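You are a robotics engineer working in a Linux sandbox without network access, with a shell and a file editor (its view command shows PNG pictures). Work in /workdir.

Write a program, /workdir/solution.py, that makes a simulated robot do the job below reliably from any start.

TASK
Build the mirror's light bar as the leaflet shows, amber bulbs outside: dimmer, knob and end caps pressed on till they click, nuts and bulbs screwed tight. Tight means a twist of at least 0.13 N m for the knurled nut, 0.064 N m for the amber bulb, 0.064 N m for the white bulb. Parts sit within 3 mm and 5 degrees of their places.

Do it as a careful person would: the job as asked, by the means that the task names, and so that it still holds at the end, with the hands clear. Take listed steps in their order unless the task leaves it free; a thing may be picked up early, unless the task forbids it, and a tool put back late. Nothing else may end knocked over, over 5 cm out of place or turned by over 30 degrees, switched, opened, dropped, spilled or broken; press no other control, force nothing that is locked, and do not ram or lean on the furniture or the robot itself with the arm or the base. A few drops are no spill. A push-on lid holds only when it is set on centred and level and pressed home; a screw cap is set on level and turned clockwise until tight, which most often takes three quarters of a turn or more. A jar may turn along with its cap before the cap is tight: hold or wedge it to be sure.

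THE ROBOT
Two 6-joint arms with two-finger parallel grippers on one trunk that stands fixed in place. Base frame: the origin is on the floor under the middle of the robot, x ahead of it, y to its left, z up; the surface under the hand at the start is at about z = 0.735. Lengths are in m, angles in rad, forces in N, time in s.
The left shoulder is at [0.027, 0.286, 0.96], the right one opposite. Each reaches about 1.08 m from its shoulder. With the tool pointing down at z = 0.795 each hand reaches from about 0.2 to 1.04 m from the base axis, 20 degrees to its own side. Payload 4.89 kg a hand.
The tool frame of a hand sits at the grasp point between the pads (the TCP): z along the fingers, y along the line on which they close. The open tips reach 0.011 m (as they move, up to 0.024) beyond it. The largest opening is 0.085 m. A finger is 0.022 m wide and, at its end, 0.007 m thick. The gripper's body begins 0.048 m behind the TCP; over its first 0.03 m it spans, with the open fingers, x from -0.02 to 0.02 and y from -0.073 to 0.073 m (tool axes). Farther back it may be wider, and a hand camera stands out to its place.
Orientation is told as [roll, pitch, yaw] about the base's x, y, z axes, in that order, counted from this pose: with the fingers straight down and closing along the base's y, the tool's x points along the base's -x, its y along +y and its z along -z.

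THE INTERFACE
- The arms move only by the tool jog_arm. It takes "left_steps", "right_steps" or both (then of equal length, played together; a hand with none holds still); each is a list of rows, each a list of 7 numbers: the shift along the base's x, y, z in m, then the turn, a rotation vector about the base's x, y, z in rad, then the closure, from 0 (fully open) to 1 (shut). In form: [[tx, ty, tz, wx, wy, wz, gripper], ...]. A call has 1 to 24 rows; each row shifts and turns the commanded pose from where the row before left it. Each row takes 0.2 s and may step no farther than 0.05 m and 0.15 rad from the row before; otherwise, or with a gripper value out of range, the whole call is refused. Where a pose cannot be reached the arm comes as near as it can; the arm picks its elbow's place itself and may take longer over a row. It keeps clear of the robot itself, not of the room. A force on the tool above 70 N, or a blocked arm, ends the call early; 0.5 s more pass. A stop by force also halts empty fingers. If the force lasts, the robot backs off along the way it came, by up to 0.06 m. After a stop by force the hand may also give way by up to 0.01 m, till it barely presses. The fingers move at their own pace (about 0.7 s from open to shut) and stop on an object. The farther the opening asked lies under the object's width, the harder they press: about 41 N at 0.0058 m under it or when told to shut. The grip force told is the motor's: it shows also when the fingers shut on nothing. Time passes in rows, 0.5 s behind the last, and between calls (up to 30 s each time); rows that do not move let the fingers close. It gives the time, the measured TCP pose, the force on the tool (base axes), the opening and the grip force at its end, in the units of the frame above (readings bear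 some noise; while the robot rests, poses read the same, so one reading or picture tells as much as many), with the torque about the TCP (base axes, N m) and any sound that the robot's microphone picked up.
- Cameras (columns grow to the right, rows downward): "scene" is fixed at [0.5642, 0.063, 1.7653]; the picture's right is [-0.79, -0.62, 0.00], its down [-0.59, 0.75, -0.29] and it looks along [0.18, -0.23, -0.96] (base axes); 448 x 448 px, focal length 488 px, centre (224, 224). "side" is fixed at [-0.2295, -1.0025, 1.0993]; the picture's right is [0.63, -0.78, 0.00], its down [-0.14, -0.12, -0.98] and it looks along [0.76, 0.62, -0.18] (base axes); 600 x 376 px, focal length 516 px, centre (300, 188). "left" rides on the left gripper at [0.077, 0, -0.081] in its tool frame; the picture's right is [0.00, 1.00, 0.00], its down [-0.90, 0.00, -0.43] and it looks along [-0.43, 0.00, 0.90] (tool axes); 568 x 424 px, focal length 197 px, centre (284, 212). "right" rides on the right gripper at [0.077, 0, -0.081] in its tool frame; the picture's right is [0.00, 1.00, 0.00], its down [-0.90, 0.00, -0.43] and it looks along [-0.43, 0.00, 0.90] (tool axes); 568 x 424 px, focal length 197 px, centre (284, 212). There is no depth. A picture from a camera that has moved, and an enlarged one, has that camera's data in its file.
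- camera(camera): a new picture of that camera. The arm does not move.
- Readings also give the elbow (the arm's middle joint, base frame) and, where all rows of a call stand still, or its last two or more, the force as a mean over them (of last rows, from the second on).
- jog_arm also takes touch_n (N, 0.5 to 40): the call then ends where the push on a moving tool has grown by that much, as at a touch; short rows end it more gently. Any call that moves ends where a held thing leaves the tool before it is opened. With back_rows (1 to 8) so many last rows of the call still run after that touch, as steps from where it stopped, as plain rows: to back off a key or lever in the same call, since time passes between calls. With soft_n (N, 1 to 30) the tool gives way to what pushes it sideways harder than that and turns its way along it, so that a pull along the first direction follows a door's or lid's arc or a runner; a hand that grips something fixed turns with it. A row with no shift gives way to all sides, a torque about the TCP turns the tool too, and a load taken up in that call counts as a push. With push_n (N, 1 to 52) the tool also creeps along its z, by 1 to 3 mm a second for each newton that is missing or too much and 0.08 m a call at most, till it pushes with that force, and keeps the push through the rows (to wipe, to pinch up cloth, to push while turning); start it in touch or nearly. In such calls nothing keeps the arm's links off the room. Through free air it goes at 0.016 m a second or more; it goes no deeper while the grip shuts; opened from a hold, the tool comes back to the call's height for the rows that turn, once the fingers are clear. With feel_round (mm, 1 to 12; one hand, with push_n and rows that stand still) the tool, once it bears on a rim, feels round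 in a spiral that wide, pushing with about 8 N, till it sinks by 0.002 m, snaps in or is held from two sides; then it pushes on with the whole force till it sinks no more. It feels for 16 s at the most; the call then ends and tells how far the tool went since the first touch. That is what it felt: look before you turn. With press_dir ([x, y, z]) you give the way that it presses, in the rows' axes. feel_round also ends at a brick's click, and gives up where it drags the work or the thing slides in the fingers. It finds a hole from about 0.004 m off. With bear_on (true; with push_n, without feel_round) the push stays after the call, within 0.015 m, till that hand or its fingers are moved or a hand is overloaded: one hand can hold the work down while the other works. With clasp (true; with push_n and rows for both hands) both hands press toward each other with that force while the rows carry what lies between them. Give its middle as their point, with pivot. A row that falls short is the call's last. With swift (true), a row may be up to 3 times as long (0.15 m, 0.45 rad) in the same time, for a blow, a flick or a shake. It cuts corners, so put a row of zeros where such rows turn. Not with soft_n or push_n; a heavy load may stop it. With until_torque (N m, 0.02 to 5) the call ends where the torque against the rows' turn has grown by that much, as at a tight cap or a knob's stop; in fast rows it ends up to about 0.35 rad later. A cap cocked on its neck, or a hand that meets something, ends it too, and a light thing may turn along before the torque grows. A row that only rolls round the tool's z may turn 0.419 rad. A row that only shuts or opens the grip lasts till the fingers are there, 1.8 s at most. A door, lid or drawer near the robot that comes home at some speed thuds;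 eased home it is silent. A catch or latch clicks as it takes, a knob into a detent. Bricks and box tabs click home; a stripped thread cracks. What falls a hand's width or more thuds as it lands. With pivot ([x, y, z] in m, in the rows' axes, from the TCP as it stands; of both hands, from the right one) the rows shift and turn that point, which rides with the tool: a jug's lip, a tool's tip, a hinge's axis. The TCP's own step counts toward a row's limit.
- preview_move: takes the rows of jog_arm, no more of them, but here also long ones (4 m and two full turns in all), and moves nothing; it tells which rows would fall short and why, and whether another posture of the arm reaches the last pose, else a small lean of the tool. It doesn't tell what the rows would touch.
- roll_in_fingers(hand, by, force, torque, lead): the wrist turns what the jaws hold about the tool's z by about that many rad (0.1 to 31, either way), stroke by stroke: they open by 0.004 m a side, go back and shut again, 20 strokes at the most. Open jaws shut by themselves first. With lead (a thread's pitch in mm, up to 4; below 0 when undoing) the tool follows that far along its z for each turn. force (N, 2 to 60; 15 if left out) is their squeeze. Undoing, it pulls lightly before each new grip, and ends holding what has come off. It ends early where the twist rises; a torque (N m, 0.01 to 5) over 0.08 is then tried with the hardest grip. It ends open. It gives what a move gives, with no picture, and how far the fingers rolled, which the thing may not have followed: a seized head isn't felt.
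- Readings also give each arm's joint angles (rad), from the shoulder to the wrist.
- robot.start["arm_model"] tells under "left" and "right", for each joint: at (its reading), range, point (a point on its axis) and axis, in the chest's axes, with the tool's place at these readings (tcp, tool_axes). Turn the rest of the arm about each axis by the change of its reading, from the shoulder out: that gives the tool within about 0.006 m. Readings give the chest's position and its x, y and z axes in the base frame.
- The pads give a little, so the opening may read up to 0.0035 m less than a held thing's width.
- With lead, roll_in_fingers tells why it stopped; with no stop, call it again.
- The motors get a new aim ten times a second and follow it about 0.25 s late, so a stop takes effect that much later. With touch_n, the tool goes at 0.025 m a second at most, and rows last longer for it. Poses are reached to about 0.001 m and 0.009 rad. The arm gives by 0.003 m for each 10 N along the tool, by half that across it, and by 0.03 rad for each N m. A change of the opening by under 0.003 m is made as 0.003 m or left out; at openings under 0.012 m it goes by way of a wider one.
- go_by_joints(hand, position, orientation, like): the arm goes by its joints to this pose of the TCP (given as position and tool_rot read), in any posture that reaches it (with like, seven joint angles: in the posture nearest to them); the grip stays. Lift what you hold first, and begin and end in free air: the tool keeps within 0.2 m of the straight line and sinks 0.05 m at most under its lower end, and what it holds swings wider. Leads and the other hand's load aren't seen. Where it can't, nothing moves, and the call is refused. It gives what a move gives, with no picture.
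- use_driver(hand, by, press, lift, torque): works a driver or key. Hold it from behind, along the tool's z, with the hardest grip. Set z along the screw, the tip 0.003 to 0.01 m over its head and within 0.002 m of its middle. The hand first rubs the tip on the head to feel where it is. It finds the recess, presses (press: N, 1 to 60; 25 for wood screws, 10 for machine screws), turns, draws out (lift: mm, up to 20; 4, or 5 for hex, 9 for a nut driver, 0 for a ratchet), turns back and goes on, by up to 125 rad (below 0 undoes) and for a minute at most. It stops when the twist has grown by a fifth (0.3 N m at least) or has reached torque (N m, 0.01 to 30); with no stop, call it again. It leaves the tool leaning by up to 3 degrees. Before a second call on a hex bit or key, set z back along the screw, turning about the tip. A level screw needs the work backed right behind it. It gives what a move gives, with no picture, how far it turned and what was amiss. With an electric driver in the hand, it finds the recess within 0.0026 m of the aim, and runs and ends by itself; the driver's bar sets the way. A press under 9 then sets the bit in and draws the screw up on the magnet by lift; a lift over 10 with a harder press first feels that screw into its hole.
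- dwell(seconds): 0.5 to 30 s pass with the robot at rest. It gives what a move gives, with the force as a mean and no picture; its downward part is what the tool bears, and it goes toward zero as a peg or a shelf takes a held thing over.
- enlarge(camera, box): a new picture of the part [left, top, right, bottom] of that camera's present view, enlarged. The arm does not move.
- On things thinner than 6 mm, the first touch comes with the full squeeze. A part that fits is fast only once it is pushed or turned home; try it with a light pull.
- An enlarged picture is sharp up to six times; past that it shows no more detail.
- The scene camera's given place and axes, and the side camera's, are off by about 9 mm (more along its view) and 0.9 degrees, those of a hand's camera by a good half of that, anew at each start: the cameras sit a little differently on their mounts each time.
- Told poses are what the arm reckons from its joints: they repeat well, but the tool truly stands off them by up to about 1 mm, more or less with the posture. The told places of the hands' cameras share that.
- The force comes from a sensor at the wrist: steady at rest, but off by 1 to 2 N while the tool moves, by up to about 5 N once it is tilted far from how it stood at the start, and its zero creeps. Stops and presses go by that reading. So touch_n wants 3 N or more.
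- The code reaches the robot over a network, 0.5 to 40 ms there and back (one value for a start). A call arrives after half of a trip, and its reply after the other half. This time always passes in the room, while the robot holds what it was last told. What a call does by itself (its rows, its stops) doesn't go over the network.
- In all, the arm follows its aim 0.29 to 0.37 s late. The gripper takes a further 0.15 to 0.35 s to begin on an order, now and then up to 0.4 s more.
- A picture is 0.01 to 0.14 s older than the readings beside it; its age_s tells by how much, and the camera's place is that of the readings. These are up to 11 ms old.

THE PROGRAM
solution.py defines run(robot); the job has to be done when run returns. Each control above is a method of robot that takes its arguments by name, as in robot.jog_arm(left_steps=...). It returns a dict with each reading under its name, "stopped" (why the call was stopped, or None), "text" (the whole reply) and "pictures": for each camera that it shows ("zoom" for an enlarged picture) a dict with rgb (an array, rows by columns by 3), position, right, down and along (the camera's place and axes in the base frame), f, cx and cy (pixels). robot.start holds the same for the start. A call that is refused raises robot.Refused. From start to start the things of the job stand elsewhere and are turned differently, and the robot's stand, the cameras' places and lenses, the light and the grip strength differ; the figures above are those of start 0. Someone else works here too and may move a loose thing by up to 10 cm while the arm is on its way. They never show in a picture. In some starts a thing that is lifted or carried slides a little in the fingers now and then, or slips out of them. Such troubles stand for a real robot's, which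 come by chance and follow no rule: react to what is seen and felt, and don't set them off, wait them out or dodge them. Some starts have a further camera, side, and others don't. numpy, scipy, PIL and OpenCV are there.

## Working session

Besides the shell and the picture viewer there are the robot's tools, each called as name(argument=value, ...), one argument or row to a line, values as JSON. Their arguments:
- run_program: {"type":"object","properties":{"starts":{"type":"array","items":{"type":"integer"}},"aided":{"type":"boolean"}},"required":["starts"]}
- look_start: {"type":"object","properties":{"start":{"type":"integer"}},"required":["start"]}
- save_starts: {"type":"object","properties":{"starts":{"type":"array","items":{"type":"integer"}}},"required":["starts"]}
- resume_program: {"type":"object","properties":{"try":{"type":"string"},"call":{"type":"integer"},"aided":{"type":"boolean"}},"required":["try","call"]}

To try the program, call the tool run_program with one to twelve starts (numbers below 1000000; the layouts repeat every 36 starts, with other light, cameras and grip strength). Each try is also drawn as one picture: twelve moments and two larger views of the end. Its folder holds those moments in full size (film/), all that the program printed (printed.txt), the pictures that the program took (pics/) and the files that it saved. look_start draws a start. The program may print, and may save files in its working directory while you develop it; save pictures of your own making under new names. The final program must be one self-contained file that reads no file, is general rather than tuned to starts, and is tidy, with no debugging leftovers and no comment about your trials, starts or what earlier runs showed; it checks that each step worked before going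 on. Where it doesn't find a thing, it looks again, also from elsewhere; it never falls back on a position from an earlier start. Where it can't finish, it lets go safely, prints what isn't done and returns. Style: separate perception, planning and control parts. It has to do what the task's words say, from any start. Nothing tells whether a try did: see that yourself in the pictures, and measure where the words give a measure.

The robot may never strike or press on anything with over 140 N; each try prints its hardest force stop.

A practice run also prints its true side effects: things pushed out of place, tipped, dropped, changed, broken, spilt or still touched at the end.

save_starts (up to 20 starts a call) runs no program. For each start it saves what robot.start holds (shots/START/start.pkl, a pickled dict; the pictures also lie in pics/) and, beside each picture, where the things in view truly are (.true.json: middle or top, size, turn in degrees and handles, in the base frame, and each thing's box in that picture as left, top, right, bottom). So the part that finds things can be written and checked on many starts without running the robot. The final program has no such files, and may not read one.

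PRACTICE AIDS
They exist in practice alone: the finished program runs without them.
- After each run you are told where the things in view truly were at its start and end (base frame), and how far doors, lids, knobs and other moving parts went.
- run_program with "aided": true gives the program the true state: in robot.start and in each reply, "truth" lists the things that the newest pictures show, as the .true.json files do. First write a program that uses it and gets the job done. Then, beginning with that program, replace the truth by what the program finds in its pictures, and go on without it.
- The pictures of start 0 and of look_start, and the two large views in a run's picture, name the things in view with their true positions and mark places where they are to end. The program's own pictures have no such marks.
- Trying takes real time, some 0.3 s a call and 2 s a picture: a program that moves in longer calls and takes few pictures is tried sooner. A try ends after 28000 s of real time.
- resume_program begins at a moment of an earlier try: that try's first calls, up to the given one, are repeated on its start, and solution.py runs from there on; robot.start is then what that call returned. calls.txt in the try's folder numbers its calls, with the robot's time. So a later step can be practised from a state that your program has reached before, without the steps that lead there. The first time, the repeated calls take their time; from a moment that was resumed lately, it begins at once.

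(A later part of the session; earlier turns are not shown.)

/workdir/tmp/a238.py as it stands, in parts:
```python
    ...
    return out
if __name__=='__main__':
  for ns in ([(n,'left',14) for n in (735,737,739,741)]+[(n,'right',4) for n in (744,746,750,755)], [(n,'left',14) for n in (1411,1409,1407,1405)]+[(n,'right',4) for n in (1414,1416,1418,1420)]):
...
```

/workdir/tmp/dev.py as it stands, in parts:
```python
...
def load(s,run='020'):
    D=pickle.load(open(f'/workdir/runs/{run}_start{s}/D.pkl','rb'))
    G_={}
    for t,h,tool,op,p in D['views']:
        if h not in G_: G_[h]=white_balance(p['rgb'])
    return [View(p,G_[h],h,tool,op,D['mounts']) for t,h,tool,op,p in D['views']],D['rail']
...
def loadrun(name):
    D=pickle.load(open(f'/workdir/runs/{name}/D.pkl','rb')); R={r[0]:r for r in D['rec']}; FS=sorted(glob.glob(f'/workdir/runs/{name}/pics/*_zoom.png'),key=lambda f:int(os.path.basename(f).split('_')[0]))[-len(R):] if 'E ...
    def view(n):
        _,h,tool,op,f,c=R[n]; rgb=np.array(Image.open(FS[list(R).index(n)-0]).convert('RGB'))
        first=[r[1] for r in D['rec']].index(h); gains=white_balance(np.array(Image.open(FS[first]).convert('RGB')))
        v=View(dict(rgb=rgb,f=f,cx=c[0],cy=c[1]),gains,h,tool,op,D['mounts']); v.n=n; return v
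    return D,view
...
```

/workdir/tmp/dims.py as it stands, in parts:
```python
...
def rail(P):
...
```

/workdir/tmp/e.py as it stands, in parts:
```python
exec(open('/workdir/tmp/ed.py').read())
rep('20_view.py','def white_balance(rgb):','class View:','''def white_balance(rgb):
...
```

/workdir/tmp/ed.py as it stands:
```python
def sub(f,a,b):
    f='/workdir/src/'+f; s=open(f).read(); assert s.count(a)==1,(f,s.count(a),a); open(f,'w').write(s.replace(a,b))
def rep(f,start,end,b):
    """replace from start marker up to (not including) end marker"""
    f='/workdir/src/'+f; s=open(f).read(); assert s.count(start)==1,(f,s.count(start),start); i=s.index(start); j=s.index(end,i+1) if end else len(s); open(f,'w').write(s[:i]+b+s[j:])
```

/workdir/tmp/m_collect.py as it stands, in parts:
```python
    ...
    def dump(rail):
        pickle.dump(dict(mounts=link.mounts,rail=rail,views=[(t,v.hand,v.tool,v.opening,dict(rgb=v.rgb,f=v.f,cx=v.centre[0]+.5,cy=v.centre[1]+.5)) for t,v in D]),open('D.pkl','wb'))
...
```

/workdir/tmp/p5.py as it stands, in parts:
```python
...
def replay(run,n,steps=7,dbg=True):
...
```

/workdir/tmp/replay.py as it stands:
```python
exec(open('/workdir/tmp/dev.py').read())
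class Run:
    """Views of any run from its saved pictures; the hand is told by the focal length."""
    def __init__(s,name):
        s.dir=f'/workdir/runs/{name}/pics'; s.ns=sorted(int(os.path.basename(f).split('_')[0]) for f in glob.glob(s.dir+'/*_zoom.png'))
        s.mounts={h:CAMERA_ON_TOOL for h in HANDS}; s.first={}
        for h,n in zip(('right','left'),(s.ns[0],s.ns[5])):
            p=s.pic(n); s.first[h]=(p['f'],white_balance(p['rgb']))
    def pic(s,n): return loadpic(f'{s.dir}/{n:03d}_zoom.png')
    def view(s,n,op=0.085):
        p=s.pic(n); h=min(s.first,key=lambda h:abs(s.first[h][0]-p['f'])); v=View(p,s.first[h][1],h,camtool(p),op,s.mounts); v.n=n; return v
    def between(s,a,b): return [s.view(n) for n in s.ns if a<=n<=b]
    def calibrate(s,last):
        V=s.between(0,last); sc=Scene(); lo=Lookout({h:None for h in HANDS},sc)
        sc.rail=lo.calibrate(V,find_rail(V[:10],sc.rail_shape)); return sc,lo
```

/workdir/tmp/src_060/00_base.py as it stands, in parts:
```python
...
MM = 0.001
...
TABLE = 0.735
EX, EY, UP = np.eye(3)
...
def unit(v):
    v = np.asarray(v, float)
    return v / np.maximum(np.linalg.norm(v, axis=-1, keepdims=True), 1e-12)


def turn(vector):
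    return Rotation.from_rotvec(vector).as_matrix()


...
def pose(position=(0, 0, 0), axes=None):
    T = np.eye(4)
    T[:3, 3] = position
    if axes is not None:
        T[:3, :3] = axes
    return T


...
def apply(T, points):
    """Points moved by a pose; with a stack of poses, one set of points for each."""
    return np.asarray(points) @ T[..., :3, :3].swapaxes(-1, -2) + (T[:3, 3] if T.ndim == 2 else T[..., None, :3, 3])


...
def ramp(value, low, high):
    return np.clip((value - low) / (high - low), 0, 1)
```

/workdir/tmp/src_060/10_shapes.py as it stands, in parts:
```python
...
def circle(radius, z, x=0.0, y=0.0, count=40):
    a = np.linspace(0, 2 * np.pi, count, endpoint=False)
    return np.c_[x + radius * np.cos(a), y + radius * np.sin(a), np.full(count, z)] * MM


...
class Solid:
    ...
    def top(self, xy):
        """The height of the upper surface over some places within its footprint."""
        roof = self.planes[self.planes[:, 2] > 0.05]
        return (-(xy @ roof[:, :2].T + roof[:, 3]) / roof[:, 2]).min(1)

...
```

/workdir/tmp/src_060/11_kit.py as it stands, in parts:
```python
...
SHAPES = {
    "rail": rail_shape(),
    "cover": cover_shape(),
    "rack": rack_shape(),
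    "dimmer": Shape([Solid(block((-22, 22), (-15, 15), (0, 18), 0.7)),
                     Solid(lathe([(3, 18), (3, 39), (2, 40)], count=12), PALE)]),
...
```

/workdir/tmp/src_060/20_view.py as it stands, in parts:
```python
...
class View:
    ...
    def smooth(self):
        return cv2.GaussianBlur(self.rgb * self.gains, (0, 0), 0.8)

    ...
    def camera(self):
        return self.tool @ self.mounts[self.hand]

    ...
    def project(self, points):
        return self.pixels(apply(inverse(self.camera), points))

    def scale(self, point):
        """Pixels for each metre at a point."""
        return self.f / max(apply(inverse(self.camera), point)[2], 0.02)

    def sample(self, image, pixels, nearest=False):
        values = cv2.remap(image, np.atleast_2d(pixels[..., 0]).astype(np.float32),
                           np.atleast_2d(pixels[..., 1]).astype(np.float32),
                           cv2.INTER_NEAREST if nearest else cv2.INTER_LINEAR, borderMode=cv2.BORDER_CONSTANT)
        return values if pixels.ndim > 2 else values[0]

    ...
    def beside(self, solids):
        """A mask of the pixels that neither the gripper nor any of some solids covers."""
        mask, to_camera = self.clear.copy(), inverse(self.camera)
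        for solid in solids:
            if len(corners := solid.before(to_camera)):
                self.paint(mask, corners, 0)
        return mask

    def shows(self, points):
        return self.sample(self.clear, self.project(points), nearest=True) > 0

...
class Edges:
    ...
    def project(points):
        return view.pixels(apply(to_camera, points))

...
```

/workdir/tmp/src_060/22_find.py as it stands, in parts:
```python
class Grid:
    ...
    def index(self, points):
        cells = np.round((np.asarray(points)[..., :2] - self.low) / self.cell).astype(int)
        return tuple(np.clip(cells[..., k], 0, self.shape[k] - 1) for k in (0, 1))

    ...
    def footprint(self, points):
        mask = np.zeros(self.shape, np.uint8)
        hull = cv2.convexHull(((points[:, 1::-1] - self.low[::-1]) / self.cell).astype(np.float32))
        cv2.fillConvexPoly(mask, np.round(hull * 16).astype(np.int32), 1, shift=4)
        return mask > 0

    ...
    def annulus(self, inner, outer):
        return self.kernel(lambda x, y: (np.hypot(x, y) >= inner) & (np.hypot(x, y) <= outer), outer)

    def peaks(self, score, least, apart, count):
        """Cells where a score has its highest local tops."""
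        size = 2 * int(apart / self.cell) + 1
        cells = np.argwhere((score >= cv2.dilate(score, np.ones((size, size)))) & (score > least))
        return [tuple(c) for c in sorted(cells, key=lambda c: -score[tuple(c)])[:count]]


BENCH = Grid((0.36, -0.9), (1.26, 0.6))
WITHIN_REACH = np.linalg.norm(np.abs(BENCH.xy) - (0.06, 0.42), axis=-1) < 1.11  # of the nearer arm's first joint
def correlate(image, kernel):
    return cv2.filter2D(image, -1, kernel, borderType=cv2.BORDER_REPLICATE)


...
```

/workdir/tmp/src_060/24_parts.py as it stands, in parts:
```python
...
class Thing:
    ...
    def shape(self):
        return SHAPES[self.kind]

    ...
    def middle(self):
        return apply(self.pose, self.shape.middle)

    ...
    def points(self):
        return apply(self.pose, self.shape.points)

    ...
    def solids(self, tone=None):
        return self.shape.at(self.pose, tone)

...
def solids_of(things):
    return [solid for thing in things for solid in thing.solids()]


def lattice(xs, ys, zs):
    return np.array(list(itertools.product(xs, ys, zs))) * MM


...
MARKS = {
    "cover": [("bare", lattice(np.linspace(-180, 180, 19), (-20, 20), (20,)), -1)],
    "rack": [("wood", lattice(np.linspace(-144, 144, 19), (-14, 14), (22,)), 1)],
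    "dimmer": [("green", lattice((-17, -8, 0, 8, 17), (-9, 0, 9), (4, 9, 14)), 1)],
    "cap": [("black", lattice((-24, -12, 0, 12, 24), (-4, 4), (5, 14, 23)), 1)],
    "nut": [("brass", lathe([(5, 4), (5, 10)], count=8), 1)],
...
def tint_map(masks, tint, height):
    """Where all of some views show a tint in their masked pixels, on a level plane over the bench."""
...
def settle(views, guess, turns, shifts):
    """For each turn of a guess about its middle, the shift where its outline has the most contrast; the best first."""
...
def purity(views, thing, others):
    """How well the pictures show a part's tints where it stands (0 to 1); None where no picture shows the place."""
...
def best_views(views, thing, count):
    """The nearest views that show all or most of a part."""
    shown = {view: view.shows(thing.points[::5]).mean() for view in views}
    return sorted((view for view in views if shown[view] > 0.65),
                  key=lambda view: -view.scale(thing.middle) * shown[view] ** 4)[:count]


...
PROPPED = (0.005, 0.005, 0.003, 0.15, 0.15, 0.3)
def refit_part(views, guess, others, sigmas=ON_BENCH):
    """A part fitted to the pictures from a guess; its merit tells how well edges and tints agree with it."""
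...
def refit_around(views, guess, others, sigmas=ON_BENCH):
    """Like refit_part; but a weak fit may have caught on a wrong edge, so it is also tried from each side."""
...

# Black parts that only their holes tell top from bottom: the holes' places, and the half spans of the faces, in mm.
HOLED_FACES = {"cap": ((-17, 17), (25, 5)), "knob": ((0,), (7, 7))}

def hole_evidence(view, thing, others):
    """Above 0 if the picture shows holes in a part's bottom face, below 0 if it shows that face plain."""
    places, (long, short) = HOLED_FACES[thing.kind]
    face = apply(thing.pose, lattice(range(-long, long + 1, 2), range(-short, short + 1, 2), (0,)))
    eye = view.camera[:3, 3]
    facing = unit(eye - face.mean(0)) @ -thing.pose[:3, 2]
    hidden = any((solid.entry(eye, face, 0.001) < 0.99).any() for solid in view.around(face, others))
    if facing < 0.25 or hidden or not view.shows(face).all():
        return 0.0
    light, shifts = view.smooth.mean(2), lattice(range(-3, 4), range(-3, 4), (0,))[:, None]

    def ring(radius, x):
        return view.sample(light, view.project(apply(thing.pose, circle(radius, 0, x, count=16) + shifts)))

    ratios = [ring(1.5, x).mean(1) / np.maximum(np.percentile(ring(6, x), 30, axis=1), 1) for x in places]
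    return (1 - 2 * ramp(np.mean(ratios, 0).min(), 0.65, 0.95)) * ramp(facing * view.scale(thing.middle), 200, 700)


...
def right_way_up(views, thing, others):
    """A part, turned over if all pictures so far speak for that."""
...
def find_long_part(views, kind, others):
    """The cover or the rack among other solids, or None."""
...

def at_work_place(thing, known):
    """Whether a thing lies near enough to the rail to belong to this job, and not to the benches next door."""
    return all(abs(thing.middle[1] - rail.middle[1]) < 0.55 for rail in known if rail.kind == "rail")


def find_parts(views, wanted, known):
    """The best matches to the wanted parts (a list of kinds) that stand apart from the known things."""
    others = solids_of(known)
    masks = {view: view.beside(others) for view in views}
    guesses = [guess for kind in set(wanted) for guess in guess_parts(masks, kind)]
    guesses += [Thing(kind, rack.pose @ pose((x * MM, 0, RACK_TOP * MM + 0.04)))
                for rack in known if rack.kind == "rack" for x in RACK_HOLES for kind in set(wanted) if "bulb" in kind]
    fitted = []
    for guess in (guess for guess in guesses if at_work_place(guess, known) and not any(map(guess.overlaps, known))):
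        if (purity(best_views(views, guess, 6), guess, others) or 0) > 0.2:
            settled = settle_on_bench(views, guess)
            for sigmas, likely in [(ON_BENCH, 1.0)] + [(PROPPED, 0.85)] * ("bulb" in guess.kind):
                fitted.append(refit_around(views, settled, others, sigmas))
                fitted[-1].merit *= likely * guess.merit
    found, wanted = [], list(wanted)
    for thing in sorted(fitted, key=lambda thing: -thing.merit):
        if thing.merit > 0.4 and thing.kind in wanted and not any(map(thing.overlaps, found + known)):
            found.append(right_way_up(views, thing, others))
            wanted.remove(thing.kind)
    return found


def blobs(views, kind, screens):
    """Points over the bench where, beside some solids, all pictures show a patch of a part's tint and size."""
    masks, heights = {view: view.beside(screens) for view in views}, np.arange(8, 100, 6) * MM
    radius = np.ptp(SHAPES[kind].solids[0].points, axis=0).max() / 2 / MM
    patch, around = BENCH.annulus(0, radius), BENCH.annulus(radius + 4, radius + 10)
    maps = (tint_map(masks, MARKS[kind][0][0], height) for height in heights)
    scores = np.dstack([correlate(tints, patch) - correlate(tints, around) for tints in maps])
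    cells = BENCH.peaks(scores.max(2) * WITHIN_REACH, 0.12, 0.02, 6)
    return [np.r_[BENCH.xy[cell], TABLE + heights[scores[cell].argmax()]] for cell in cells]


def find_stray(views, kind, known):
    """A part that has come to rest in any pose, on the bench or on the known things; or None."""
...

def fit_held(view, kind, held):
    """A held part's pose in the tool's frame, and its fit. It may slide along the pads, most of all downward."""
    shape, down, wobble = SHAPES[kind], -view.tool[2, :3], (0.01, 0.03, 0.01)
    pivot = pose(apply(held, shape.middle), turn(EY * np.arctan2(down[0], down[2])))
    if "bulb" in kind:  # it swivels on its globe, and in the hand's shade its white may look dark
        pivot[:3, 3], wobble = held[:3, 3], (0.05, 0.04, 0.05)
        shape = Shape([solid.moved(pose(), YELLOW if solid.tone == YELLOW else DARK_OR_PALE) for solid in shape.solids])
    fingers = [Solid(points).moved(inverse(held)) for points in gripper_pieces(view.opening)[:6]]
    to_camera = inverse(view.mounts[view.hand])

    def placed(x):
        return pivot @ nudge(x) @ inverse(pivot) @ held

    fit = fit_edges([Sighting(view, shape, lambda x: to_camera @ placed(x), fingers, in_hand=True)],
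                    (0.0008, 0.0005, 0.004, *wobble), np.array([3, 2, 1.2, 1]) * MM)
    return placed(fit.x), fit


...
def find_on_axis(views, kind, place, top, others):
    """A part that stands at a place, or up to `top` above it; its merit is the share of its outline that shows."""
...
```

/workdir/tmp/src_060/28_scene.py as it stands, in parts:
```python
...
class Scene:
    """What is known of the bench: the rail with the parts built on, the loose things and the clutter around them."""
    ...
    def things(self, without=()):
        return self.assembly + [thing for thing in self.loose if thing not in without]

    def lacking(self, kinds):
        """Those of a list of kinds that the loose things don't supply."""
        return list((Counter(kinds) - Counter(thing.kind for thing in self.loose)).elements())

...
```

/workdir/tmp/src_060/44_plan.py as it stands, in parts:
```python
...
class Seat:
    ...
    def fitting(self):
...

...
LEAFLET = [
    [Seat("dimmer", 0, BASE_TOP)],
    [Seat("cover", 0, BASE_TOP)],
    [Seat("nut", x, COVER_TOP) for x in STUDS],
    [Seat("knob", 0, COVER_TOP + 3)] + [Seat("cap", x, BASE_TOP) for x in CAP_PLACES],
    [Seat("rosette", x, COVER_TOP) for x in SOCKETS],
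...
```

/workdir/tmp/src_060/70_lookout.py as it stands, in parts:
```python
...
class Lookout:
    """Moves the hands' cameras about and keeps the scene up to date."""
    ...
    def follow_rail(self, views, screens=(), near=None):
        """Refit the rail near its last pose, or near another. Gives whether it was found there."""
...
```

View /workdir/tmp/g1.png

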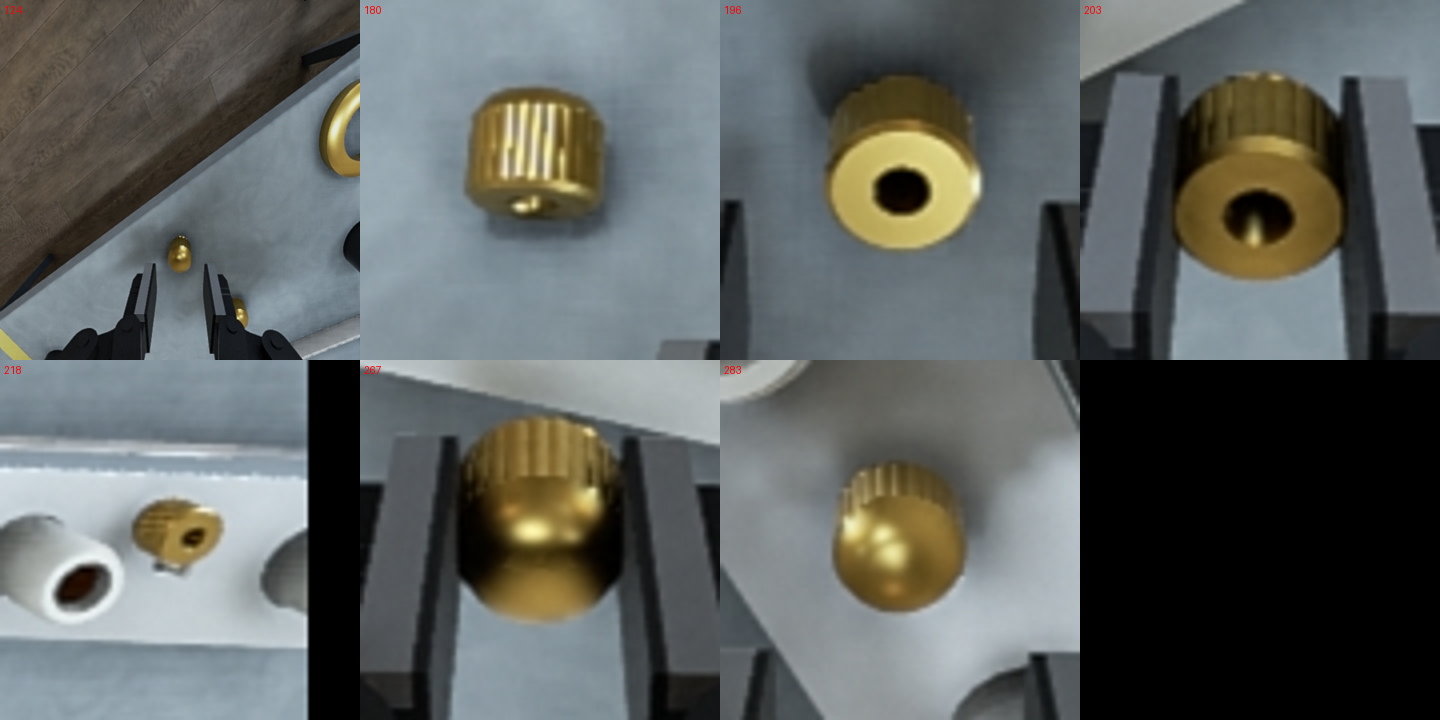

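```bash
cd /workdir && python3 - <<'EOF'
s=open('tmp/replay.py').read()
s=s.replace("def view(s,n,op=0.085):\n        p=s.pic(n); h=min(s.first,key=lambda h:abs(s.first[h][0]-p['f']));","def view(s,n,h='r',op=0.085):\n        p=s.pic(n); h={'r':'right','l':'left'}[h];")
s=s.replace("def between(s,a,b): return [s.view(n) for n in s.ns if a<=n<=b]","def between(s,a,b,hands='rrrrrlllllllllrrrr'): return [s.view(n,h) for n,h in zip([n for n in s.ns if a<=n<=b],hands)]")
open('tmp/replay.py','w').write(s)
EOF
cat > tmp/a203.py <<'EOF'
exec(open('/workdir/tmp/replay.py').read())
R=Run('060_start203')
for a,b in ((0,45),(135,176),(218,257),(304,341),(376,413)):
    print([(n,np.round(R.pic(n)['position'][:2],2).tolist()) for n in R.ns if a<=n<=b][9:], len([n for n in R.ns if a<=n<=b]))
sc,lo=R.calibrate(45)
pickle.dump((R.mounts,sc.rail),open('/workdir/tmp/c203.pkl','wb'))
EOF
time python3 tmp/a203.py; cat src/28_scene.py | sed -n 1,200p
```

```text
[(26, [0.71, 0.0]), (29, [0.75, -0.11]), (31, [0.68, -0.01]), (34, [0.75, 0.02]), (36, [0.64, 0.02]), (40, [0.74, -0.25]), (43, [0.67, -0.21]), (45, [0.74, -0.12])] 17
[(156, [0.66, 0.07]), (159, [0.74, -0.11]), (161, [0.68, -0.01]), (163, [0.74, 0.02]), (165, [0.63, 0.02]), (169, [0.73, -0.25]), (171, [0.67, -0.21]), (173, [0.73, -0.12]), (176, [0.62, -0.25])] 18
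[(239, [0.72, -0.05]), (241, [0.73, -0.11]), (243, [0.67, -0.02]), (245, [0.73, 0.02]), (247, [0.63, 0.02]), (251, [0.73, -0.25]), (253, [0.67, -0.22]), (255, [0.73, -0.12]), (257, [0.62, -0.25])] 18
[(324, [0.71, 0.0]), (326, [0.73, -0.11]), (328, [0.67, -0.02]), (330, [0.73, 0.02]), (332, [0.62, 0.02]), (335, [0.73, -0.25]), (337, [0.66, -0.22]), (339, [0.73, -0.12]), (341, [0.62, -0.25])] 18
[(395, [0.66, 0.07]), (398, [0.73, -0.11]), (400, [0.67, -0.02]), (402, [0.73, 0.02]), (404, [0.62, 0.02]), (407, [0.73, -0.25]), (409, [0.66, -0.22]), (411, [0.73, -0.12]), (413, [0.62, -0.25])] 18


def morph(image, operation, size):
    """Open or close a map with a disc of some cells across."""
    disc = cv2.getStructuringElement(cv2.MORPH_ELLIPSE, (size, size))
    return cv2.morphologyEx(image.astype(np.uint8), operation, disc) > 0


def distance_to(cells):
    """For each cell of a map, how many cells away the nearest of some cells is."""
    return cv2.distanceTransform((~cells).astype(np.uint8), cv2.DIST_L2, 5)


def bare_bench(view, free):
    """Pixels of the bench's colour in wide smooth stretches; tape, and known things outside a mask, join these up."""
    shade, tinted, tape = np.log(view.smooth + 10), view.tints["bare"] > 128, view.tints["tape"] > 128
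    slope = np.hypot(cv2.Sobel(shade, -1, 1, 0), cv2.Sobel(shade, -1, 0, 1)).max(2) / 8
    grain = np.median(np.r_[slope[tinted & free], 0])
    even = morph(tinted & free & (slope < max(3.5 * grain, 0.03)), cv2.MORPH_OPEN, 3)
    joining = morph(view.clear, cv2.MORPH_ERODE, 9) & ~free | morph(morph(tape, cv2.MORPH_OPEN, 3), cv2.MORPH_DILATE, 7)
    count, stretch = cv2.connectedComponents((even | joining).astype(np.uint8), connectivity=4)
    wide = np.bincount(stretch[even], minlength=count) > 0.04 * free.size
    return morph(wide[stretch], cv2.MORPH_DILATE, 11) & (tinted | tape) & free


def with_overhangs(heights, at_back):
    """A map of heights in which the tall things at the back are leaflets that lean over, their tops out of view."""
    tall, across = ((heights > 0.11) & at_back).astype(np.uint8), np.ones((1, 31))
    feet = (cv2.dilate(cv2.morphologyEx(tall, cv2.MORPH_OPEN, across), across) > 0) & (heights > 0)
    heights = heights.copy()
    for back in range(1, 80):
        heights[back:] = np.maximum(heights[back:], feet[:-back] * min(0.015 + 1.8 * back * BENCH.cell, 0.27))
    return heights


def map_bench(views, solids):
    """Two maps: the heights of whatever stands on the bench besides some known solids, and where the bench is firm."""
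    free = {view: morph(view.beside(solids), cv2.MORPH_ERODE, 7) for view in views}
    masks = {view: np.dstack([mask, bare_bench(view, mask)]).astype(np.uint8) for view, mask in free.items()}

    def tally(height, slant=np.inf):
        """For each cell, how many views show it, and how many of them show the bare bench there."""
        counts = np.zeros((*BENCH.shape, 2), np.uint8)
        for view, mask in masks.items():
            eye = view.camera[:3, 3]
            steep = eye[0] - BENCH.xy[..., :1] < slant * (eye[2] - TABLE)
            counts += view.sample(mask, BENCH.pixels(view, TABLE + height), nearest=True) * steep
        return counts[..., 0], counts[..., 1]

    def covered(height):
        seen, bare = tally(height)
        return (seen > 0) & (bare < np.clip(0.3 * seen, 0.7, 1.5))

    def massive(cells):
        return binary_fill_holes(morph(morph(cells, cv2.MORPH_OPEN, 5), cv2.MORPH_CLOSE, 15))

    seen, bare = tally(0, slant=0.8)
    open_bench = morph(bare > 0.7 * np.maximum(seen, 1), cv2.MORPH_OPEN, 9)
    front = np.where(open_bench.any(0), open_bench.argmax(0), BENCH.shape[0])
    front = np.minimum(front, np.median(front) + 60)  # where no bench shows, something may well stand on it
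    rows = np.arange(BENCH.shape[0])[:, None]
    on_bench, at_back = rows >= grey_opening(front, size=121, mode="nearest") + 2, rows > np.median(front) + 175
    marked = on_bench & covered(0)
    standing, heights = massive(marked), np.zeros(BENCH.shape, np.float32)
    for level in np.array([6, 12, 20, 30, 42, 56, 72, 90, 115, 145, 180]) * MM:
        heights[standing] = level
        standing &= massive(covered(level) & standing)
    widths = 2 * BENCH.cell * cv2.dilate(distance_to(heights == 0), np.ones((81, 81)))
    heights = np.minimum(heights, 1.15 * widths)  # what stands firmly is hardly taller than it is wide
    return with_overhangs(heights, at_back), on_bench & ~morph(marked, cv2.MORPH_CLOSE, 25)


class Scene:
    """What is known of the bench: the rail with the parts built on, the loose things and the clutter around them."""

    def __init__(self):
        self.rail = None
        self.built = []
        self.loose = []
        self.clutter = np.full(BENCH.shape, 0.11, np.float32)
        self.firm = np.zeros(BENCH.shape, bool)
        self.caution = 1.0  # the map has the clutter as high as it could be; this share of that is reckoned with

    @property
    def assembly(self):
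        """The rail and the built parts, whose poses are kept in the rail's frame."""
        if self.rail is None:
            return []
        return [Thing("rail", self.rail)] + [Thing(part.kind, self.rail @ part.pose) for part in self.built]

    @property
    def rail_shape(self):
        """The rail with the built parts. Those that sit with some play only hide it; their edges are not used."""
        solids = list(SHAPES["rail"].solids)
        for part in self.built:
            sunk = shifted(part.pose, -0.004 * UP) if part.kind == "sleeve" else part.pose  # the socket shows inside it
            solids += part.shape.at(sunk, PLAIN if part.kind in ("cover", "rosette", "sleeve") else None)
        return Shape(solids, SHAPES["rail"].bores)

    def things(self, without=()):
        return self.assembly + [thing for thing in self.loose if thing not in without]

    def lacking(self, kinds):
        """Those of a list of kinds that the loose things don't supply."""
        return list((Counter(kinds) - Counter(thing.kind for thing in self.loose)).elements())

    def solids(self, without=()):
        return solids_of(self.things(without))

    def heights(self, without=(), added=()):
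        heights = self.clutter * np.float32(self.caution) * ((self.clutter > 0.013) | (self.caution == 1))
        for solid in self.solids(without) + solids_of(added):
            cells = BENCH.footprint(solid.points)
            tops = np.clip(solid.top(BENCH.xy[cells]), solid.points[:, 2].min(), solid.points[:, 2].max())
            heights[cells] = np.maximum(heights[cells], tops - TABLE)
        return heights
real	0m13.639s
user	0m13.773s
sys	0m0.309s
```

```bash
cd /workdir && cat > tmp/nut1.py <<'EOF'
exec(open('/workdir/tmp/replay.py').read())
from multiprocessing import Pool
def ratio(view,thing,pc=30):
    face=apply(thing.pose,circle(6,0,count=8)); eye=view.camera[:3,3]
    facing=unit(eye-face.mean(0))@-thing.pose[:3,2]
    if facing<0.25 or not view.shows(face).all(): return None
    light,shifts=view.smooth.mean(2),lattice(range(-3,4),range(-3,4),(0,))[:,None]
    ring=lambda r: view.sample(light,view.project(apply(thing.pose,circle(r,0,0,count=16)+shifts)))
    a=ring(1.5).mean(1); b=ring(5.5)
    return [round(float((a/np.maximum(np.percentile(b,p,axis=1),1)).min()),2) for p in (30,10)]+[int(facing*view.scale(thing.middle))]
def over(t): return replace(t,pose=t.pose@pose(2*t.shape.middle,turn(EX*np.pi)))
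def one(name):
    try:
        D,view=loadrun(name); out=[]; ev=[e for e in D['ev'] if e[0]=='part' and e[2]=='nut' and e[4][2,2]>0.9]
        seen=set()
        for e in ev:
            if e[1] in seen: continue
            seen.add(e[1]); t=over(Thing('nut',e[4])); out.append((name,e[1],'close',ratio(view(e[1]),t)))
            if len(seen)==1:
                for r in D['rec'][:17]:
                    q=ratio(view(r[0]),t)
                    if q and q[2]>500: out.append((name,r[0],'survey',q))
        return out
    except Exception as x: return []
if __name__=='__main__':
    names=[os.path.basename(os.path.dirname(f)) for f in sorted(glob.glob('/workdir/runs/0[345]*/D.pkl'))]
    with Pool(os.cpu_count()) as P: res=sum(P.map(one,names),[])
    for k in ('close','survey'):
        r=[x for x in res if x[2]==k and x[3]]; A=np.array([x[3] for x in r]); print(k,len(A),np.percentile(A,[0,1,5,25,50,95],axis=0).T)
        print(sorted(r,key=lambda x:x[3][1])[:5])
    R=Run('060_start203'); m,rail=pickle.load(open('/workdir/tmp/c203.pkl','rb')); R.mounts.update(m)
    t=Thing('nut',pose((0.725,-0.031,0.784))@pose(-SHAPES['nut'].middle))
    for v in R.between(376,413):
        print(v.n,ratio(v,over(t)),end='; ')
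EOF
nproc; time python3 tmp/nut1.py
```

```text
2
close 171 [[   0.64     0.647    0.68     0.75     0.81     1.03 ]
 [   0.7      0.734    0.775    0.86     0.94     1.12 ]
 [1287.    1367.9   1475.    1617.5   1683.    1796.5  ]]
[('034_start50', 125, 'close', [0.65, 0.7, 1652]), ('054_start76', 131, 'close', [0.66, 0.72, 1697]), ('031_start35', 117, 'close', [0.64, 0.74, 1789]), ('039_start61', 121, 'close', [0.68, 0.74, 1662]), ('049_start71', 121, 'close', [0.71, 0.74, 1769])]
survey 460 [[   0.57      0.6       0.67      0.76      0.85      1.221 ]
 [   0.73      0.7659    0.81      0.89      0.98      1.38  ]
 [ 501.      512.18    546.8     675.5     808.5    1235.2   ]]
[('039_start59', 33, 'survey', [0.6, 0.73, 1112]), ('042_start71', 33, 'survey', [0.6, 0.73, 1111]), ('046_start97', 26, 'survey', [0.59, 0.74, 1020]), ('039_start61', 26, 'survey', [0.65, 0.76, 1016]), ('044_start45', 33, 'survey', [0.64, 0.76, 1057])]
376 [0.35, 0.36, 587]; 378 None; 380 None; 382 None; 384 [0.13, 0.13, 937]; 387 [0.24, 0.24, 641]; 389 None; 391 None; 393 None; 395 [0.09, 0.1, 959]; 398 [0.06, 0.06, 1149]; 400 [0.25, 0.26, 1253]; 402 [0.07, 0.07, 1255]; 404 [0.09, 0.09, 1155]; 407 [0.23, 0.24, 675]; 409 [0.12, 0.12, 933]; 411 None; 413 [0.36, 0.37, 639]; 
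real	0m49.375s
user	1m27.241s
sys	0m4.045s
```

```bash
cd /workdir && cat tmp/ed.py; python3 - <<'EOF'
exec(open('tmp/ed.py').read())
import re
f='src/24_parts.py'; s=open(f).read()
s=s.replace('''# Black parts that only their holes tell top from bottom: the holes' places, and the half spans of the faces, in mm.
HOLED_FACES = {"cap": ((-17, 17), (25, 5)), "knob": ((0,), (7, 7))}''','''# Parts whose holes tell top from bottom: the holes' places and the face's half spans in mm, and the share of the
# face's brightness below which a spot counts as a hole.
HOLED_FACES = {"cap": ((-17, 17), (25, 5), 0.8), "knob": ((0,), (7, 7), 0.8), "nut": ((0,), (6, 6), 0.48)}''')
s=s.replace("places, (long, short) = HOLED_FACES[thing.kind]","places, (long, short), dark = HOLED_FACES[thing.kind]")
s=s.replace('''    ratios = [ring(1.5, x).mean(1) / np.maximum(np.percentile(ring(6, x), 30, axis=1), 1) for x in places]
    return (1 - 2 * ramp(np.mean(ratios, 0).min(), 0.65, 0.95)) * ramp(facing * view.scale(thing.middle), 200, 700)''','''    ratios = [ring(1.5, x).mean(1) / np.maximum(np.percentile(ring(6, x), 30, axis=1), 1) for x in places]
    plain = ramp(np.mean(ratios, 0).min(), dark - 0.15, dark + 0.15)
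    return (1 - 2 * plain) * ramp(facing * view.scale(thing.middle), 200, 700)''')
open(f,'w').write(s)
EOF
cat > tmp/a203.py <<'EOF'
exec(open('/workdir/tmp/replay.py').read())
R=Run('060_start203'); m,rail=pickle.load(open('/workdir/tmp/c203.pkl','rb')); R.mounts.update(m)
def d(t): return t and (t.kind,t.middle.round(4).tolist(),t.pose[:3,2].round(2).tolist(),round(float(t.merit),2),round(float(t.evidence),2))
for (a,b),nb in (((135,176),0),((218,257),0),((304,341),1),((376,413),1)):
    V=R.between(a,b); sc=Scene(); sc.rail=rail; lo=Lookout({},sc); lo.calibrated=True
    seats=[s for st in LEAFLET for s in st]
    sc.built=[Thing(s.kind,s.pose) for s in seats[:2+nb]]
    print('rail',lo.follow_rail(V),sc.rail[:2,3]); wanted=[s.kind for s in seats[2+nb:]]
    for s in seats[2+nb:4]:
        seen=find_on_axis(V,s.kind,sc.rail@s.pose,s.fitting.entry*MM,sc.solids()); print(' axis',d(seen),purity(V,seen,sc.solids()))
    sc.loose+=[find_long_part(V,'rack',sc.solids())]
    sc.loose+=find_parts(V,wanted,sc.things()); print(len(sc.loose)-1,len(wanted),[d(t) for t in sc.loose if t.kind=='nut'],sc.lacking(wanted))
    if 'nut' in sc.lacking(wanted):
        print(' stray',d(find_stray(V,'nut',sc.things())))
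    pickle.dump((sc.rail,[(t.kind,t.pose) for t in sc.built],[(t.kind,t.pose,t.merit,t.evidence) for t in sc.loose]),open(f'/workdir/tmp/s203_{a}.pkl','wb'))
EOF
time python3 tmp/a203.py
```

```text
def sub(f,a,b):
    f='/workdir/src/'+f; s=open(f).read(); assert s.count(a)==1,(f,s.count(a),a); open(f,'w').write(s.replace(a,b))
def rep(f,start,end,b):
    """replace from start marker up to (not including) end marker"""
    f='/workdir/src/'+f; s=open(f).read(); assert s.count(start)==1,(f,s.count(start),start); i=s.index(start); j=s.index(end,i+1) if end else len(s); open(f,'w').write(s[:i]+b+s[j:])
rail True [ 0.7403 -0.1125]
 axis ('nut', [0.736, -0.2078, 0.7891], [0.0, -0.0, 1.0], 0.05, 0.0) 0.177205890417099
 axis ('nut', [0.7446, -0.0176, 0.7846], [-0.0, 0.0, 1.0], 0.0, 0.0) 0.6901960372924805
17 17 [('nut', [0.6428, -0.2562, 0.7434], [-0.0, -0.0, 1.0], 0.68, 9.23), ('nut', [0.6013, -0.317, 0.7444], [1.0, 0.06, -0.0], 0.5, 0.58)] []
rail True [ 0.7368 -0.1158]
 axis ('nut', [0.7336, -0.2106, 0.7965], [-0.0, 0.0, 1.0], 0.02, 0.0) 0.3487745523452759
 axis ('nut', [0.7397, -0.0213, 0.7923], [-0.0, -0.0, 1.0], 0.06, 0.0) 0.5757352709770203
16 17 [('nut', [0.6427, -0.2561, 0.7434], [-0.0, -0.0, 1.0], 0.68, 7.7)] ['nut']
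 stray ('nut', [1.0334, -0.2968, 0.7776], [-0.56, -0.11, -0.82], 0.68, 0.0)
rail True [ 0.7364 -0.1152]
 axis ('nut', [0.7395, -0.0211, 0.7924], [-0.0, -0.0, 1.0], 0.06, 0.0) 0.5579656362533569
16 16 [('nut', [0.691, 0.317, 0.7434], [-0.0, -0.0, 1.0], 0.42, 2.72)] []
rail True [ 0.7361 -0.1153]
 axis ('nut', [0.7397, -0.0206, 0.7847], [0.0, -0.0, 1.0], 0.08, 0.0) 0.5700980424880981
15 16 [] ['nut']
 stray ('nut', [1.0263, -0.1719, 0.7759], [-0.68, 0.36, 0.64], 0.76, 3.8)
real	3m48.519s
user	3m48.760s
sys	0m1.563s
```

```bash
cd /workdir && cat > tmp/a203b.py <<'EOF'
exec(open('/workdir/tmp/replay.py').read())
R=Run('060_start203'); m,rail=pickle.load(open('/workdir/tmp/c203.pkl','rb')); R.mounts.update(m)
def d(t): return t and (t.kind,t.middle.round(4).tolist(),t.pose[:3,2].round(2).tolist(),round(float(t.merit),2),round(float(t.evidence),2))
a,b=map(int,sys.argv[1:3])
V=R.between(a,b); sc=Scene(); sc.rail,B,L=pickle.load(open(f'/workdir/tmp/s203_{a}.pkl','rb')); sc.built=[Thing(*x) for x in B]; sc.loose=[Thing(*x) for x in L if not(x[0]=='nut' and x[2]<0.5)]
kind='nut'; known=sc.things()
alike = [thing for thing in known if thing.kind in MARKS and MARKS[thing.kind][0][0] == MARKS[kind][0][0]]
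others = solids_of(known)
turns, shifts = Rotation.random(300, random_state=0).as_matrix(), lattice(*[range(-9, 10, 3)] * 3)
for point in blobs(V, kind, others) + blobs(V, kind, solids_of(alike)):
    guesses = settle(V, Thing(kind, pose(point - SHAPES[kind].middle)), turns, shifts)[:5]
    best = max((refit_part(V, guess, others, PROPPED) for guess in guesses), key=lambda thing: thing.merit)
    t=refit_around(V, best, others, PROPPED); print(a,point.round(3),d(right_way_up(V,t,others)))
EOF
(python3 tmp/a203b.py 218 257 > /tmp/o1 & python3 tmp/a203b.py 376 413 > /tmp/o2; wait); cat /tmp/o1 /tmp/o2; grep -n "WITHIN_REACH =" -B2 -A3 src/*.py
```

```text
218 [ 1.034 -0.296  0.779] ('nut', [1.0334, -0.2968, 0.7776], [-0.56, -0.11, -0.82], 0.68, 0.0)
218 [ 1.022 -0.17   0.779] ('nut', [1.0229, -0.1702, 0.7791], [-0.37, -0.88, 0.31], 0.68, 2.12)
218 [0.69  0.32  0.743] ('nut', [0.6902, 0.3172, 0.7438], [-0.21, 0.75, 0.63], 0.39, 1.13)
218 [ 0.608 -0.462  0.797] ('nut', [0.6053, -0.4647, 0.7969], [0.6, 0.12, 0.79], 0.18, 0.73)
218 [0.69  0.572 0.743] ('nut', [0.6846, 0.5637, 0.7401], [-0.28, -0.88, 0.39], 0.32, 1.66)
218 [ 0.612 -0.9    0.809] ('nut', [0.6131, -0.8948, 0.8194], [-0.12, 0.28, 0.95], 0.43, 2.0)
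218 [ 1.034 -0.296  0.779] ('nut', [1.0334, -0.2968, 0.7776], [-0.56, -0.11, -0.82], 0.68, 0.0)
218 [ 1.022 -0.17   0.779] ('nut', [1.0229, -0.1702, 0.7791], [-0.37, -0.88, 0.31], 0.68, 2.12)
218 [0.69  0.32  0.743] ('nut', [0.6902, 0.3172, 0.7438], [-0.21, 0.75, 0.63], 0.39, 1.13)
218 [0.69  0.572 0.743] ('nut', [0.6846, 0.5637, 0.7401], [-0.28, -0.88, 0.39], 0.32, 1.66)
218 [ 0.612 -0.9    0.809] ('nut', [0.6131, -0.8948, 0.8194], [-0.12, 0.28, 0.95], 0.43, 2.0)
218 [1.076 0.598 0.785] ('nut', [1.0867, 0.6078, 0.7769], [0.35, -0.71, -0.61], 0.33, 0.0)
376 [ 1.032 -0.296  0.779] ('nut', [1.0323, -0.2963, 0.7796], [-0.8, 0.49, 0.35], 0.7, 1.63)
376 [ 0.596 -0.764  0.833] ('nut', [0.5999, -0.7609, 0.8419], [-0.41, -0.46, 0.79], 0.28, 1.0)
376 [ 1.024 -0.17   0.779] ('nut', [1.0263, -0.1719, 0.7759], [-0.68, 0.36, 0.64], 0.76, 3.8)
376 [ 0.598 -0.852  0.833] ('nut', [0.5915, -0.848, 0.8421], [-0.4, 0.84, 0.38], 0.39, 1.0)
376 [0.688 0.32  0.743] ('nut', [0.6856, 0.3182, 0.7438], [0.06, -0.92, 0.39], 0.43, 2.09)
376 [0.69  0.574 0.743] ('nut', [0.6927, 0.5744, 0.7411], [0.38, 0.4, 0.83], 0.42, 1.28)
376 [ 1.032 -0.296  0.779] ('nut', [1.0323, -0.2963, 0.7796], [-0.8, 0.49, 0.35], 0.7, 1.63)
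376 [ 0.596 -0.764  0.833] ('nut', [0.5999, -0.7609, 0.8419], [-0.41, -0.46, 0.79], 0.28, 1.0)
376 [ 1.024 -0.17   0.779] ('nut', [1.0263, -0.1719, 0.7759], [-0.68, 0.36, 0.64], 0.76, 3.8)
376 [ 0.598 -0.852  0.833] ('nut', [0.5915, -0.848, 0.8421], [-0.4, 0.84, 0.38], 0.39, 1.0)
376 [0.688 0.32  0.743] ('nut', [0.6856, 0.3182, 0.7438], [0.06, -0.92, 0.39], 0.43, 2.09)
376 [0.69  0.574 0.743] ('nut', [0.6927, 0.5744, 0.7411], [0.38, 0.4, 0.83], 0.42, 1.28)
src/22_find.py-43-
src/22_find.py-44-BENCH = Grid((0.36, -0.9), (1.26, 0.6))
src/22_find.py:45:WITHIN_REACH = np.linalg.norm(np.abs(BENCH.xy) - (0.06, 0.42), axis=-1) < 1.11  # of the nearer arm's first joint
src/22_find.py-46-
src/22_find.py-47-
src/22_find.py-48-def correlate(image, kernel):
```

```bash
cd /workdir && python3 - <<'EOF'
exec(open('tmp/ed.py').read())
rep('24_parts.py','def blobs(','def fit_held(','''def height_map(solids):
    """How high some solids stand over the bench."""
    heights = np.zeros(BENCH.shape, np.float32)
    for solid in solids:
        cells = BENCH.footprint(solid.points)
        tops = np.clip(solid.top(BENCH.xy[cells]), solid.points[:, 2].min(), solid.points[:, 2].max())
        heights[cells] = np.maximum(heights[cells], tops - TABLE)
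    return heights


def blobs(views, kind, screens, ground):
    """Points near a map of heights where, beside some solids, all pictures show a patch of a part's tint and size."""
    masks, heights = {view: view.beside(screens) for view in views}, np.arange(8, 100, 6) * MM
    radius = np.ptp(SHAPES[kind].solids[0].points, axis=0).max() / 2 / MM
    patch, around = BENCH.annulus(0, radius), BENCH.annulus(radius + 4, radius + 10)
    maps = (tint_map(masks, MARKS[kind][0][0], height) for height in heights)
    scores = np.dstack([correlate(tints, patch) - correlate(tints, around) for tints in maps])
    scores *= heights < ground[..., None] + (radius + 8) * MM
    cells = BENCH.peaks(scores.max(2) * WITHIN_REACH, 0.1, 0.02, 6)
    return [np.r_[BENCH.xy[cell], TABLE + heights[scores[cell].argmax()]] for cell in cells]


def find_stray(views, kind, known):
    """A part that has come to rest in any pose, on the bench or on the known things; or None."""
    alike = [thing for thing in known if thing.kind in MARKS and MARKS[thing.kind][0][0] == MARKS[kind][0][0]]
    others = solids_of(known)
    ground = np.where(at_work_place(BENCH.xy, known), cv2.dilate(height_map(others), np.ones((15, 15))), -1)
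    turns, shifts = Rotation.random(300, random_state=0).as_matrix(), lattice(*[range(-9, 10, 3)] * 3)
    fitted = []
    for point in blobs(views, kind, others, ground) + blobs(views, kind, solids_of(alike), ground):
        guesses = settle(views, Thing(kind, pose(point - SHAPES[kind].middle)), turns, shifts)[:5]
        best = max((refit_part(views, guess, others, PROPPED) for guess in guesses), key=lambda thing: thing.merit)
        fitted.append(refit_around(views, best, others, PROPPED))
    fitted = [thing for thing in fitted if thing.merit > 0.45 and not any(map(thing.overlaps, alike))
              and np.min(thing.points[:, 2] - ground[BENCH.index(thing.points)]) < TABLE + 0.008]
    return right_way_up(views, max(fitted, key=lambda thing: thing.merit), others) if fitted else None


''')
rep('24_parts.py','def at_work_place(','def find_parts(','''def at_work_place(points, known):
    """Whether points lie near enough to the rail to belong to this job, and not to the benches next door."""
    rail = next(thing for thing in known if thing.kind == "rail")
    return np.abs(points[..., 1] - rail.middle[1]) < 0.55


''')
sub('24_parts.py','''    for guess in (guess for guess in guesses if at_work_place(guess, known) and not any(map(guess.overlaps, known))):
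        if (purity(best_views(views, guess, 6), guess, others) or 0) > 0.2:''','''    for guess in (guess for guess in guesses if at_work_place(guess.middle, known)):
        if not any(map(guess.overlaps, known)) and (purity(best_views(views, guess, 6), guess, others) or 0) > 0.2:''')
rep('28_scene.py','        heights = self.clutter * np.float32',None,'''        clutter = self.clutter * np.float32(self.caution) * ((self.clutter > 0.013) | (self.caution == 1))
        return np.maximum(clutter, height_map(self.solids(without) + solids_of(added)))
''')
EOF
cat > tmp/a203b.py <<'EOF'
exec(open('/workdir/tmp/replay.py').read())
R=Run('060_start203'); m,rail=pickle.load(open('/workdir/tmp/c203.pkl','rb')); R.mounts.update(m)
def d(t): return t and (t.kind,t.middle.round(4).tolist(),t.pose[:3,2].round(2).tolist(),round(float(t.merit),2),round(float(t.evidence),2))
a,b=map(int,sys.argv[1:3])
V=R.between(a,b); sc=Scene(); sc.rail,B,L=pickle.load(open(f'/workdir/tmp/s203_{a}.pkl','rb')); sc.built=[Thing(*x) for x in B]; sc.loose=[Thing(*x) for x in L if not(x[0]=='nut' and x[2]<0.5)]
_ra=refit_around
def refit_around(*k):
    t=_ra(*k); print(a,d(t)); return t
print('STRAY',d(find_stray(V,'nut',sc.things())))
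masks={v:v.clear for v in V}
for h in (44,50,56):
    t=tint_map(masks,'brass',h*MM); s=correlate(t,BENCH.annulus(0,9.4))-correlate(t,BENCH.annulus(13.4,19.4)); c=BENCH.index(np.array([[0.725,-0.031,0]])); print(h,t[c],s[c])
EOF
(python3 tmp/a203b.py 218 257 > /tmp/o1 & python3 tmp/a203b.py 376 413 > /tmp/o2; wait); cat /tmp/o1 /tmp/o2; grep -n "def tint_masks\|def tints_of\|\"brass\":" -A14 src/20_view.py | head -70
```

```text
218 ('nut', [0.6902, 0.3172, 0.7438], [0.21, -0.75, -0.63], 0.39, 0.0)
218 ('nut', [0.6053, -0.4712, 0.7743], [0.73, -0.22, -0.64], 0.19, 0.0)
218 ('nut', [0.8049, -0.4147, 0.7573], [-0.8, -0.48, -0.35], 0.0, 0.0)
218 ('nut', [0.7207, -0.4205, 0.7592], [0.01, -0.75, 0.66], 0.0, 0.0)
218 ('nut', [0.6915, -0.5294, 0.7564], [0.93, 0.28, -0.22], 0.41, 0.0)
218 ('nut', [0.7213, -0.483, 0.7379], [-0.23, -0.62, -0.75], 0.28, 0.0)
218 ('nut', [0.6902, 0.3172, 0.7438], [0.21, -0.75, -0.63], 0.39, 0.0)
218 ('nut', [0.726, -0.0295, 0.7835], [0.03, 0.01, -1.0], 0.9, 0.0)
218 ('nut', [1.0098, 0.1529, 0.7703], [0.73, -0.1, 0.68], 0.98, 0.0)
218 ('nut', [0.8356, 0.1316, 0.7571], [0.31, -0.7, -0.64], 0.0, 0.0)
218 ('nut', [0.7307, -0.1706, 0.7953], [0.12, 0.32, 0.94], 0.0, 0.0)
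218 ('nut', [0.6915, -0.5294, 0.7564], [0.93, 0.28, -0.22], 0.41, 0.0)
STRAY ('nut', [1.0098, 0.1529, 0.7703], [0.73, -0.1, 0.68], 0.98, 0.0)
44 [0.909] [0.3847]
50 [0.9539] [0.5134]
56 [0.9103] [0.5178]
376 ('nut', [0.6856, 0.3182, 0.7438], [-0.06, 0.92, -0.39], 0.43, 0.0)
376 ('nut', [0.7199, -0.4147, 0.7646], [0.53, 0.73, 0.42], 0.0, 0.0)
376 ('nut', [0.6903, -0.6373, 0.7556], [-0.01, -0.92, 0.4], 0.35, 0.0)
376 ('nut', [0.8045, -0.4164, 0.7573], [-0.64, -0.71, -0.29], 0.0, 0.0)
376 ('nut', [0.68, -0.5659, 0.7533], [0.81, -0.39, -0.44], 0.34, 0.0)
376 ('nut', [0.689, -0.6057, 0.7493], [0.0, -0.92, 0.4], 0.23, 0.0)
376 ('nut', [0.6856, 0.3182, 0.7438], [-0.06, 0.92, -0.39], 0.43, 0.0)
376 ('nut', [1.0062, 0.1453, 0.7713], [0.75, -0.58, 0.32], 0.98, 0.0)
376 ('nut', [0.726, -0.0291, 0.7836], [0.04, 0.01, -1.0], 0.9, 0.0)
376 ('nut', [0.8364, 0.1322, 0.7542], [0.23, -0.29, -0.93], 0.99, 0.0)
376 ('nut', [0.6903, -0.6373, 0.7556], [-0.01, -0.92, 0.4], 0.35, 0.0)
376 ('nut', [0.68, -0.5659, 0.7533], [0.81, -0.39, -0.44], 0.34, 0.0)
STRAY ('nut', [0.8364, 0.1322, 0.7542], [0.23, -0.29, -0.93], 0.99, 0.0)
44 [0.9976] [0.38]
50 [0.9888] [0.533]
56 [0.6985] [0.5472]
61:                  "brass": ramp(yellow, 0.38, 0.52) * ramp(warm, 0.05, 0.15),
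62-                  "amber": ramp(yellow, 0.55, 0.8) * ramp(warm, 0.12, 0.2) * ramp(light, -0.7, -0.4),
63-                  "wood": ramp(yellow, 0.2, 0.28) * ramp(warm, 0.1, 0.16),
64-                  "green": ramp(warm, -0.2, -0.32) * ramp(yellow, 0.0, 0.1),
65-                  "white": ramp(light, 0.08, 0.26) * ramp(np.abs(warm - 0.06) + np.abs(yellow - 0.05), 0.22, 0.11),
66-                  "glare": ramp(light, 0.22, 0.36),
67-                  "tape": ramp(light, 0.1, 0.2) * ramp(warm, 0.2, 0.15) * ramp(np.abs(yellow - 0.45), 0.35, 0.25),
68-                  "bare": (ramp(light, -0.68, -0.55) * ramp(light + 2 * np.maximum(warm, -0.05), 0.36, 0.28)
69-                           * ramp(np.abs(warm + 0.03), 0.17, 0.12) * ramp(np.abs(yellow - 0.07), 0.22, 0.16))}
70-        return {name: np.round(255 * share).astype(np.uint8) for name, share in shares.items()}
71-
72-    @property
73-    def camera(self):
74-        return self.tool @ self.mounts[self.hand]
75-
```

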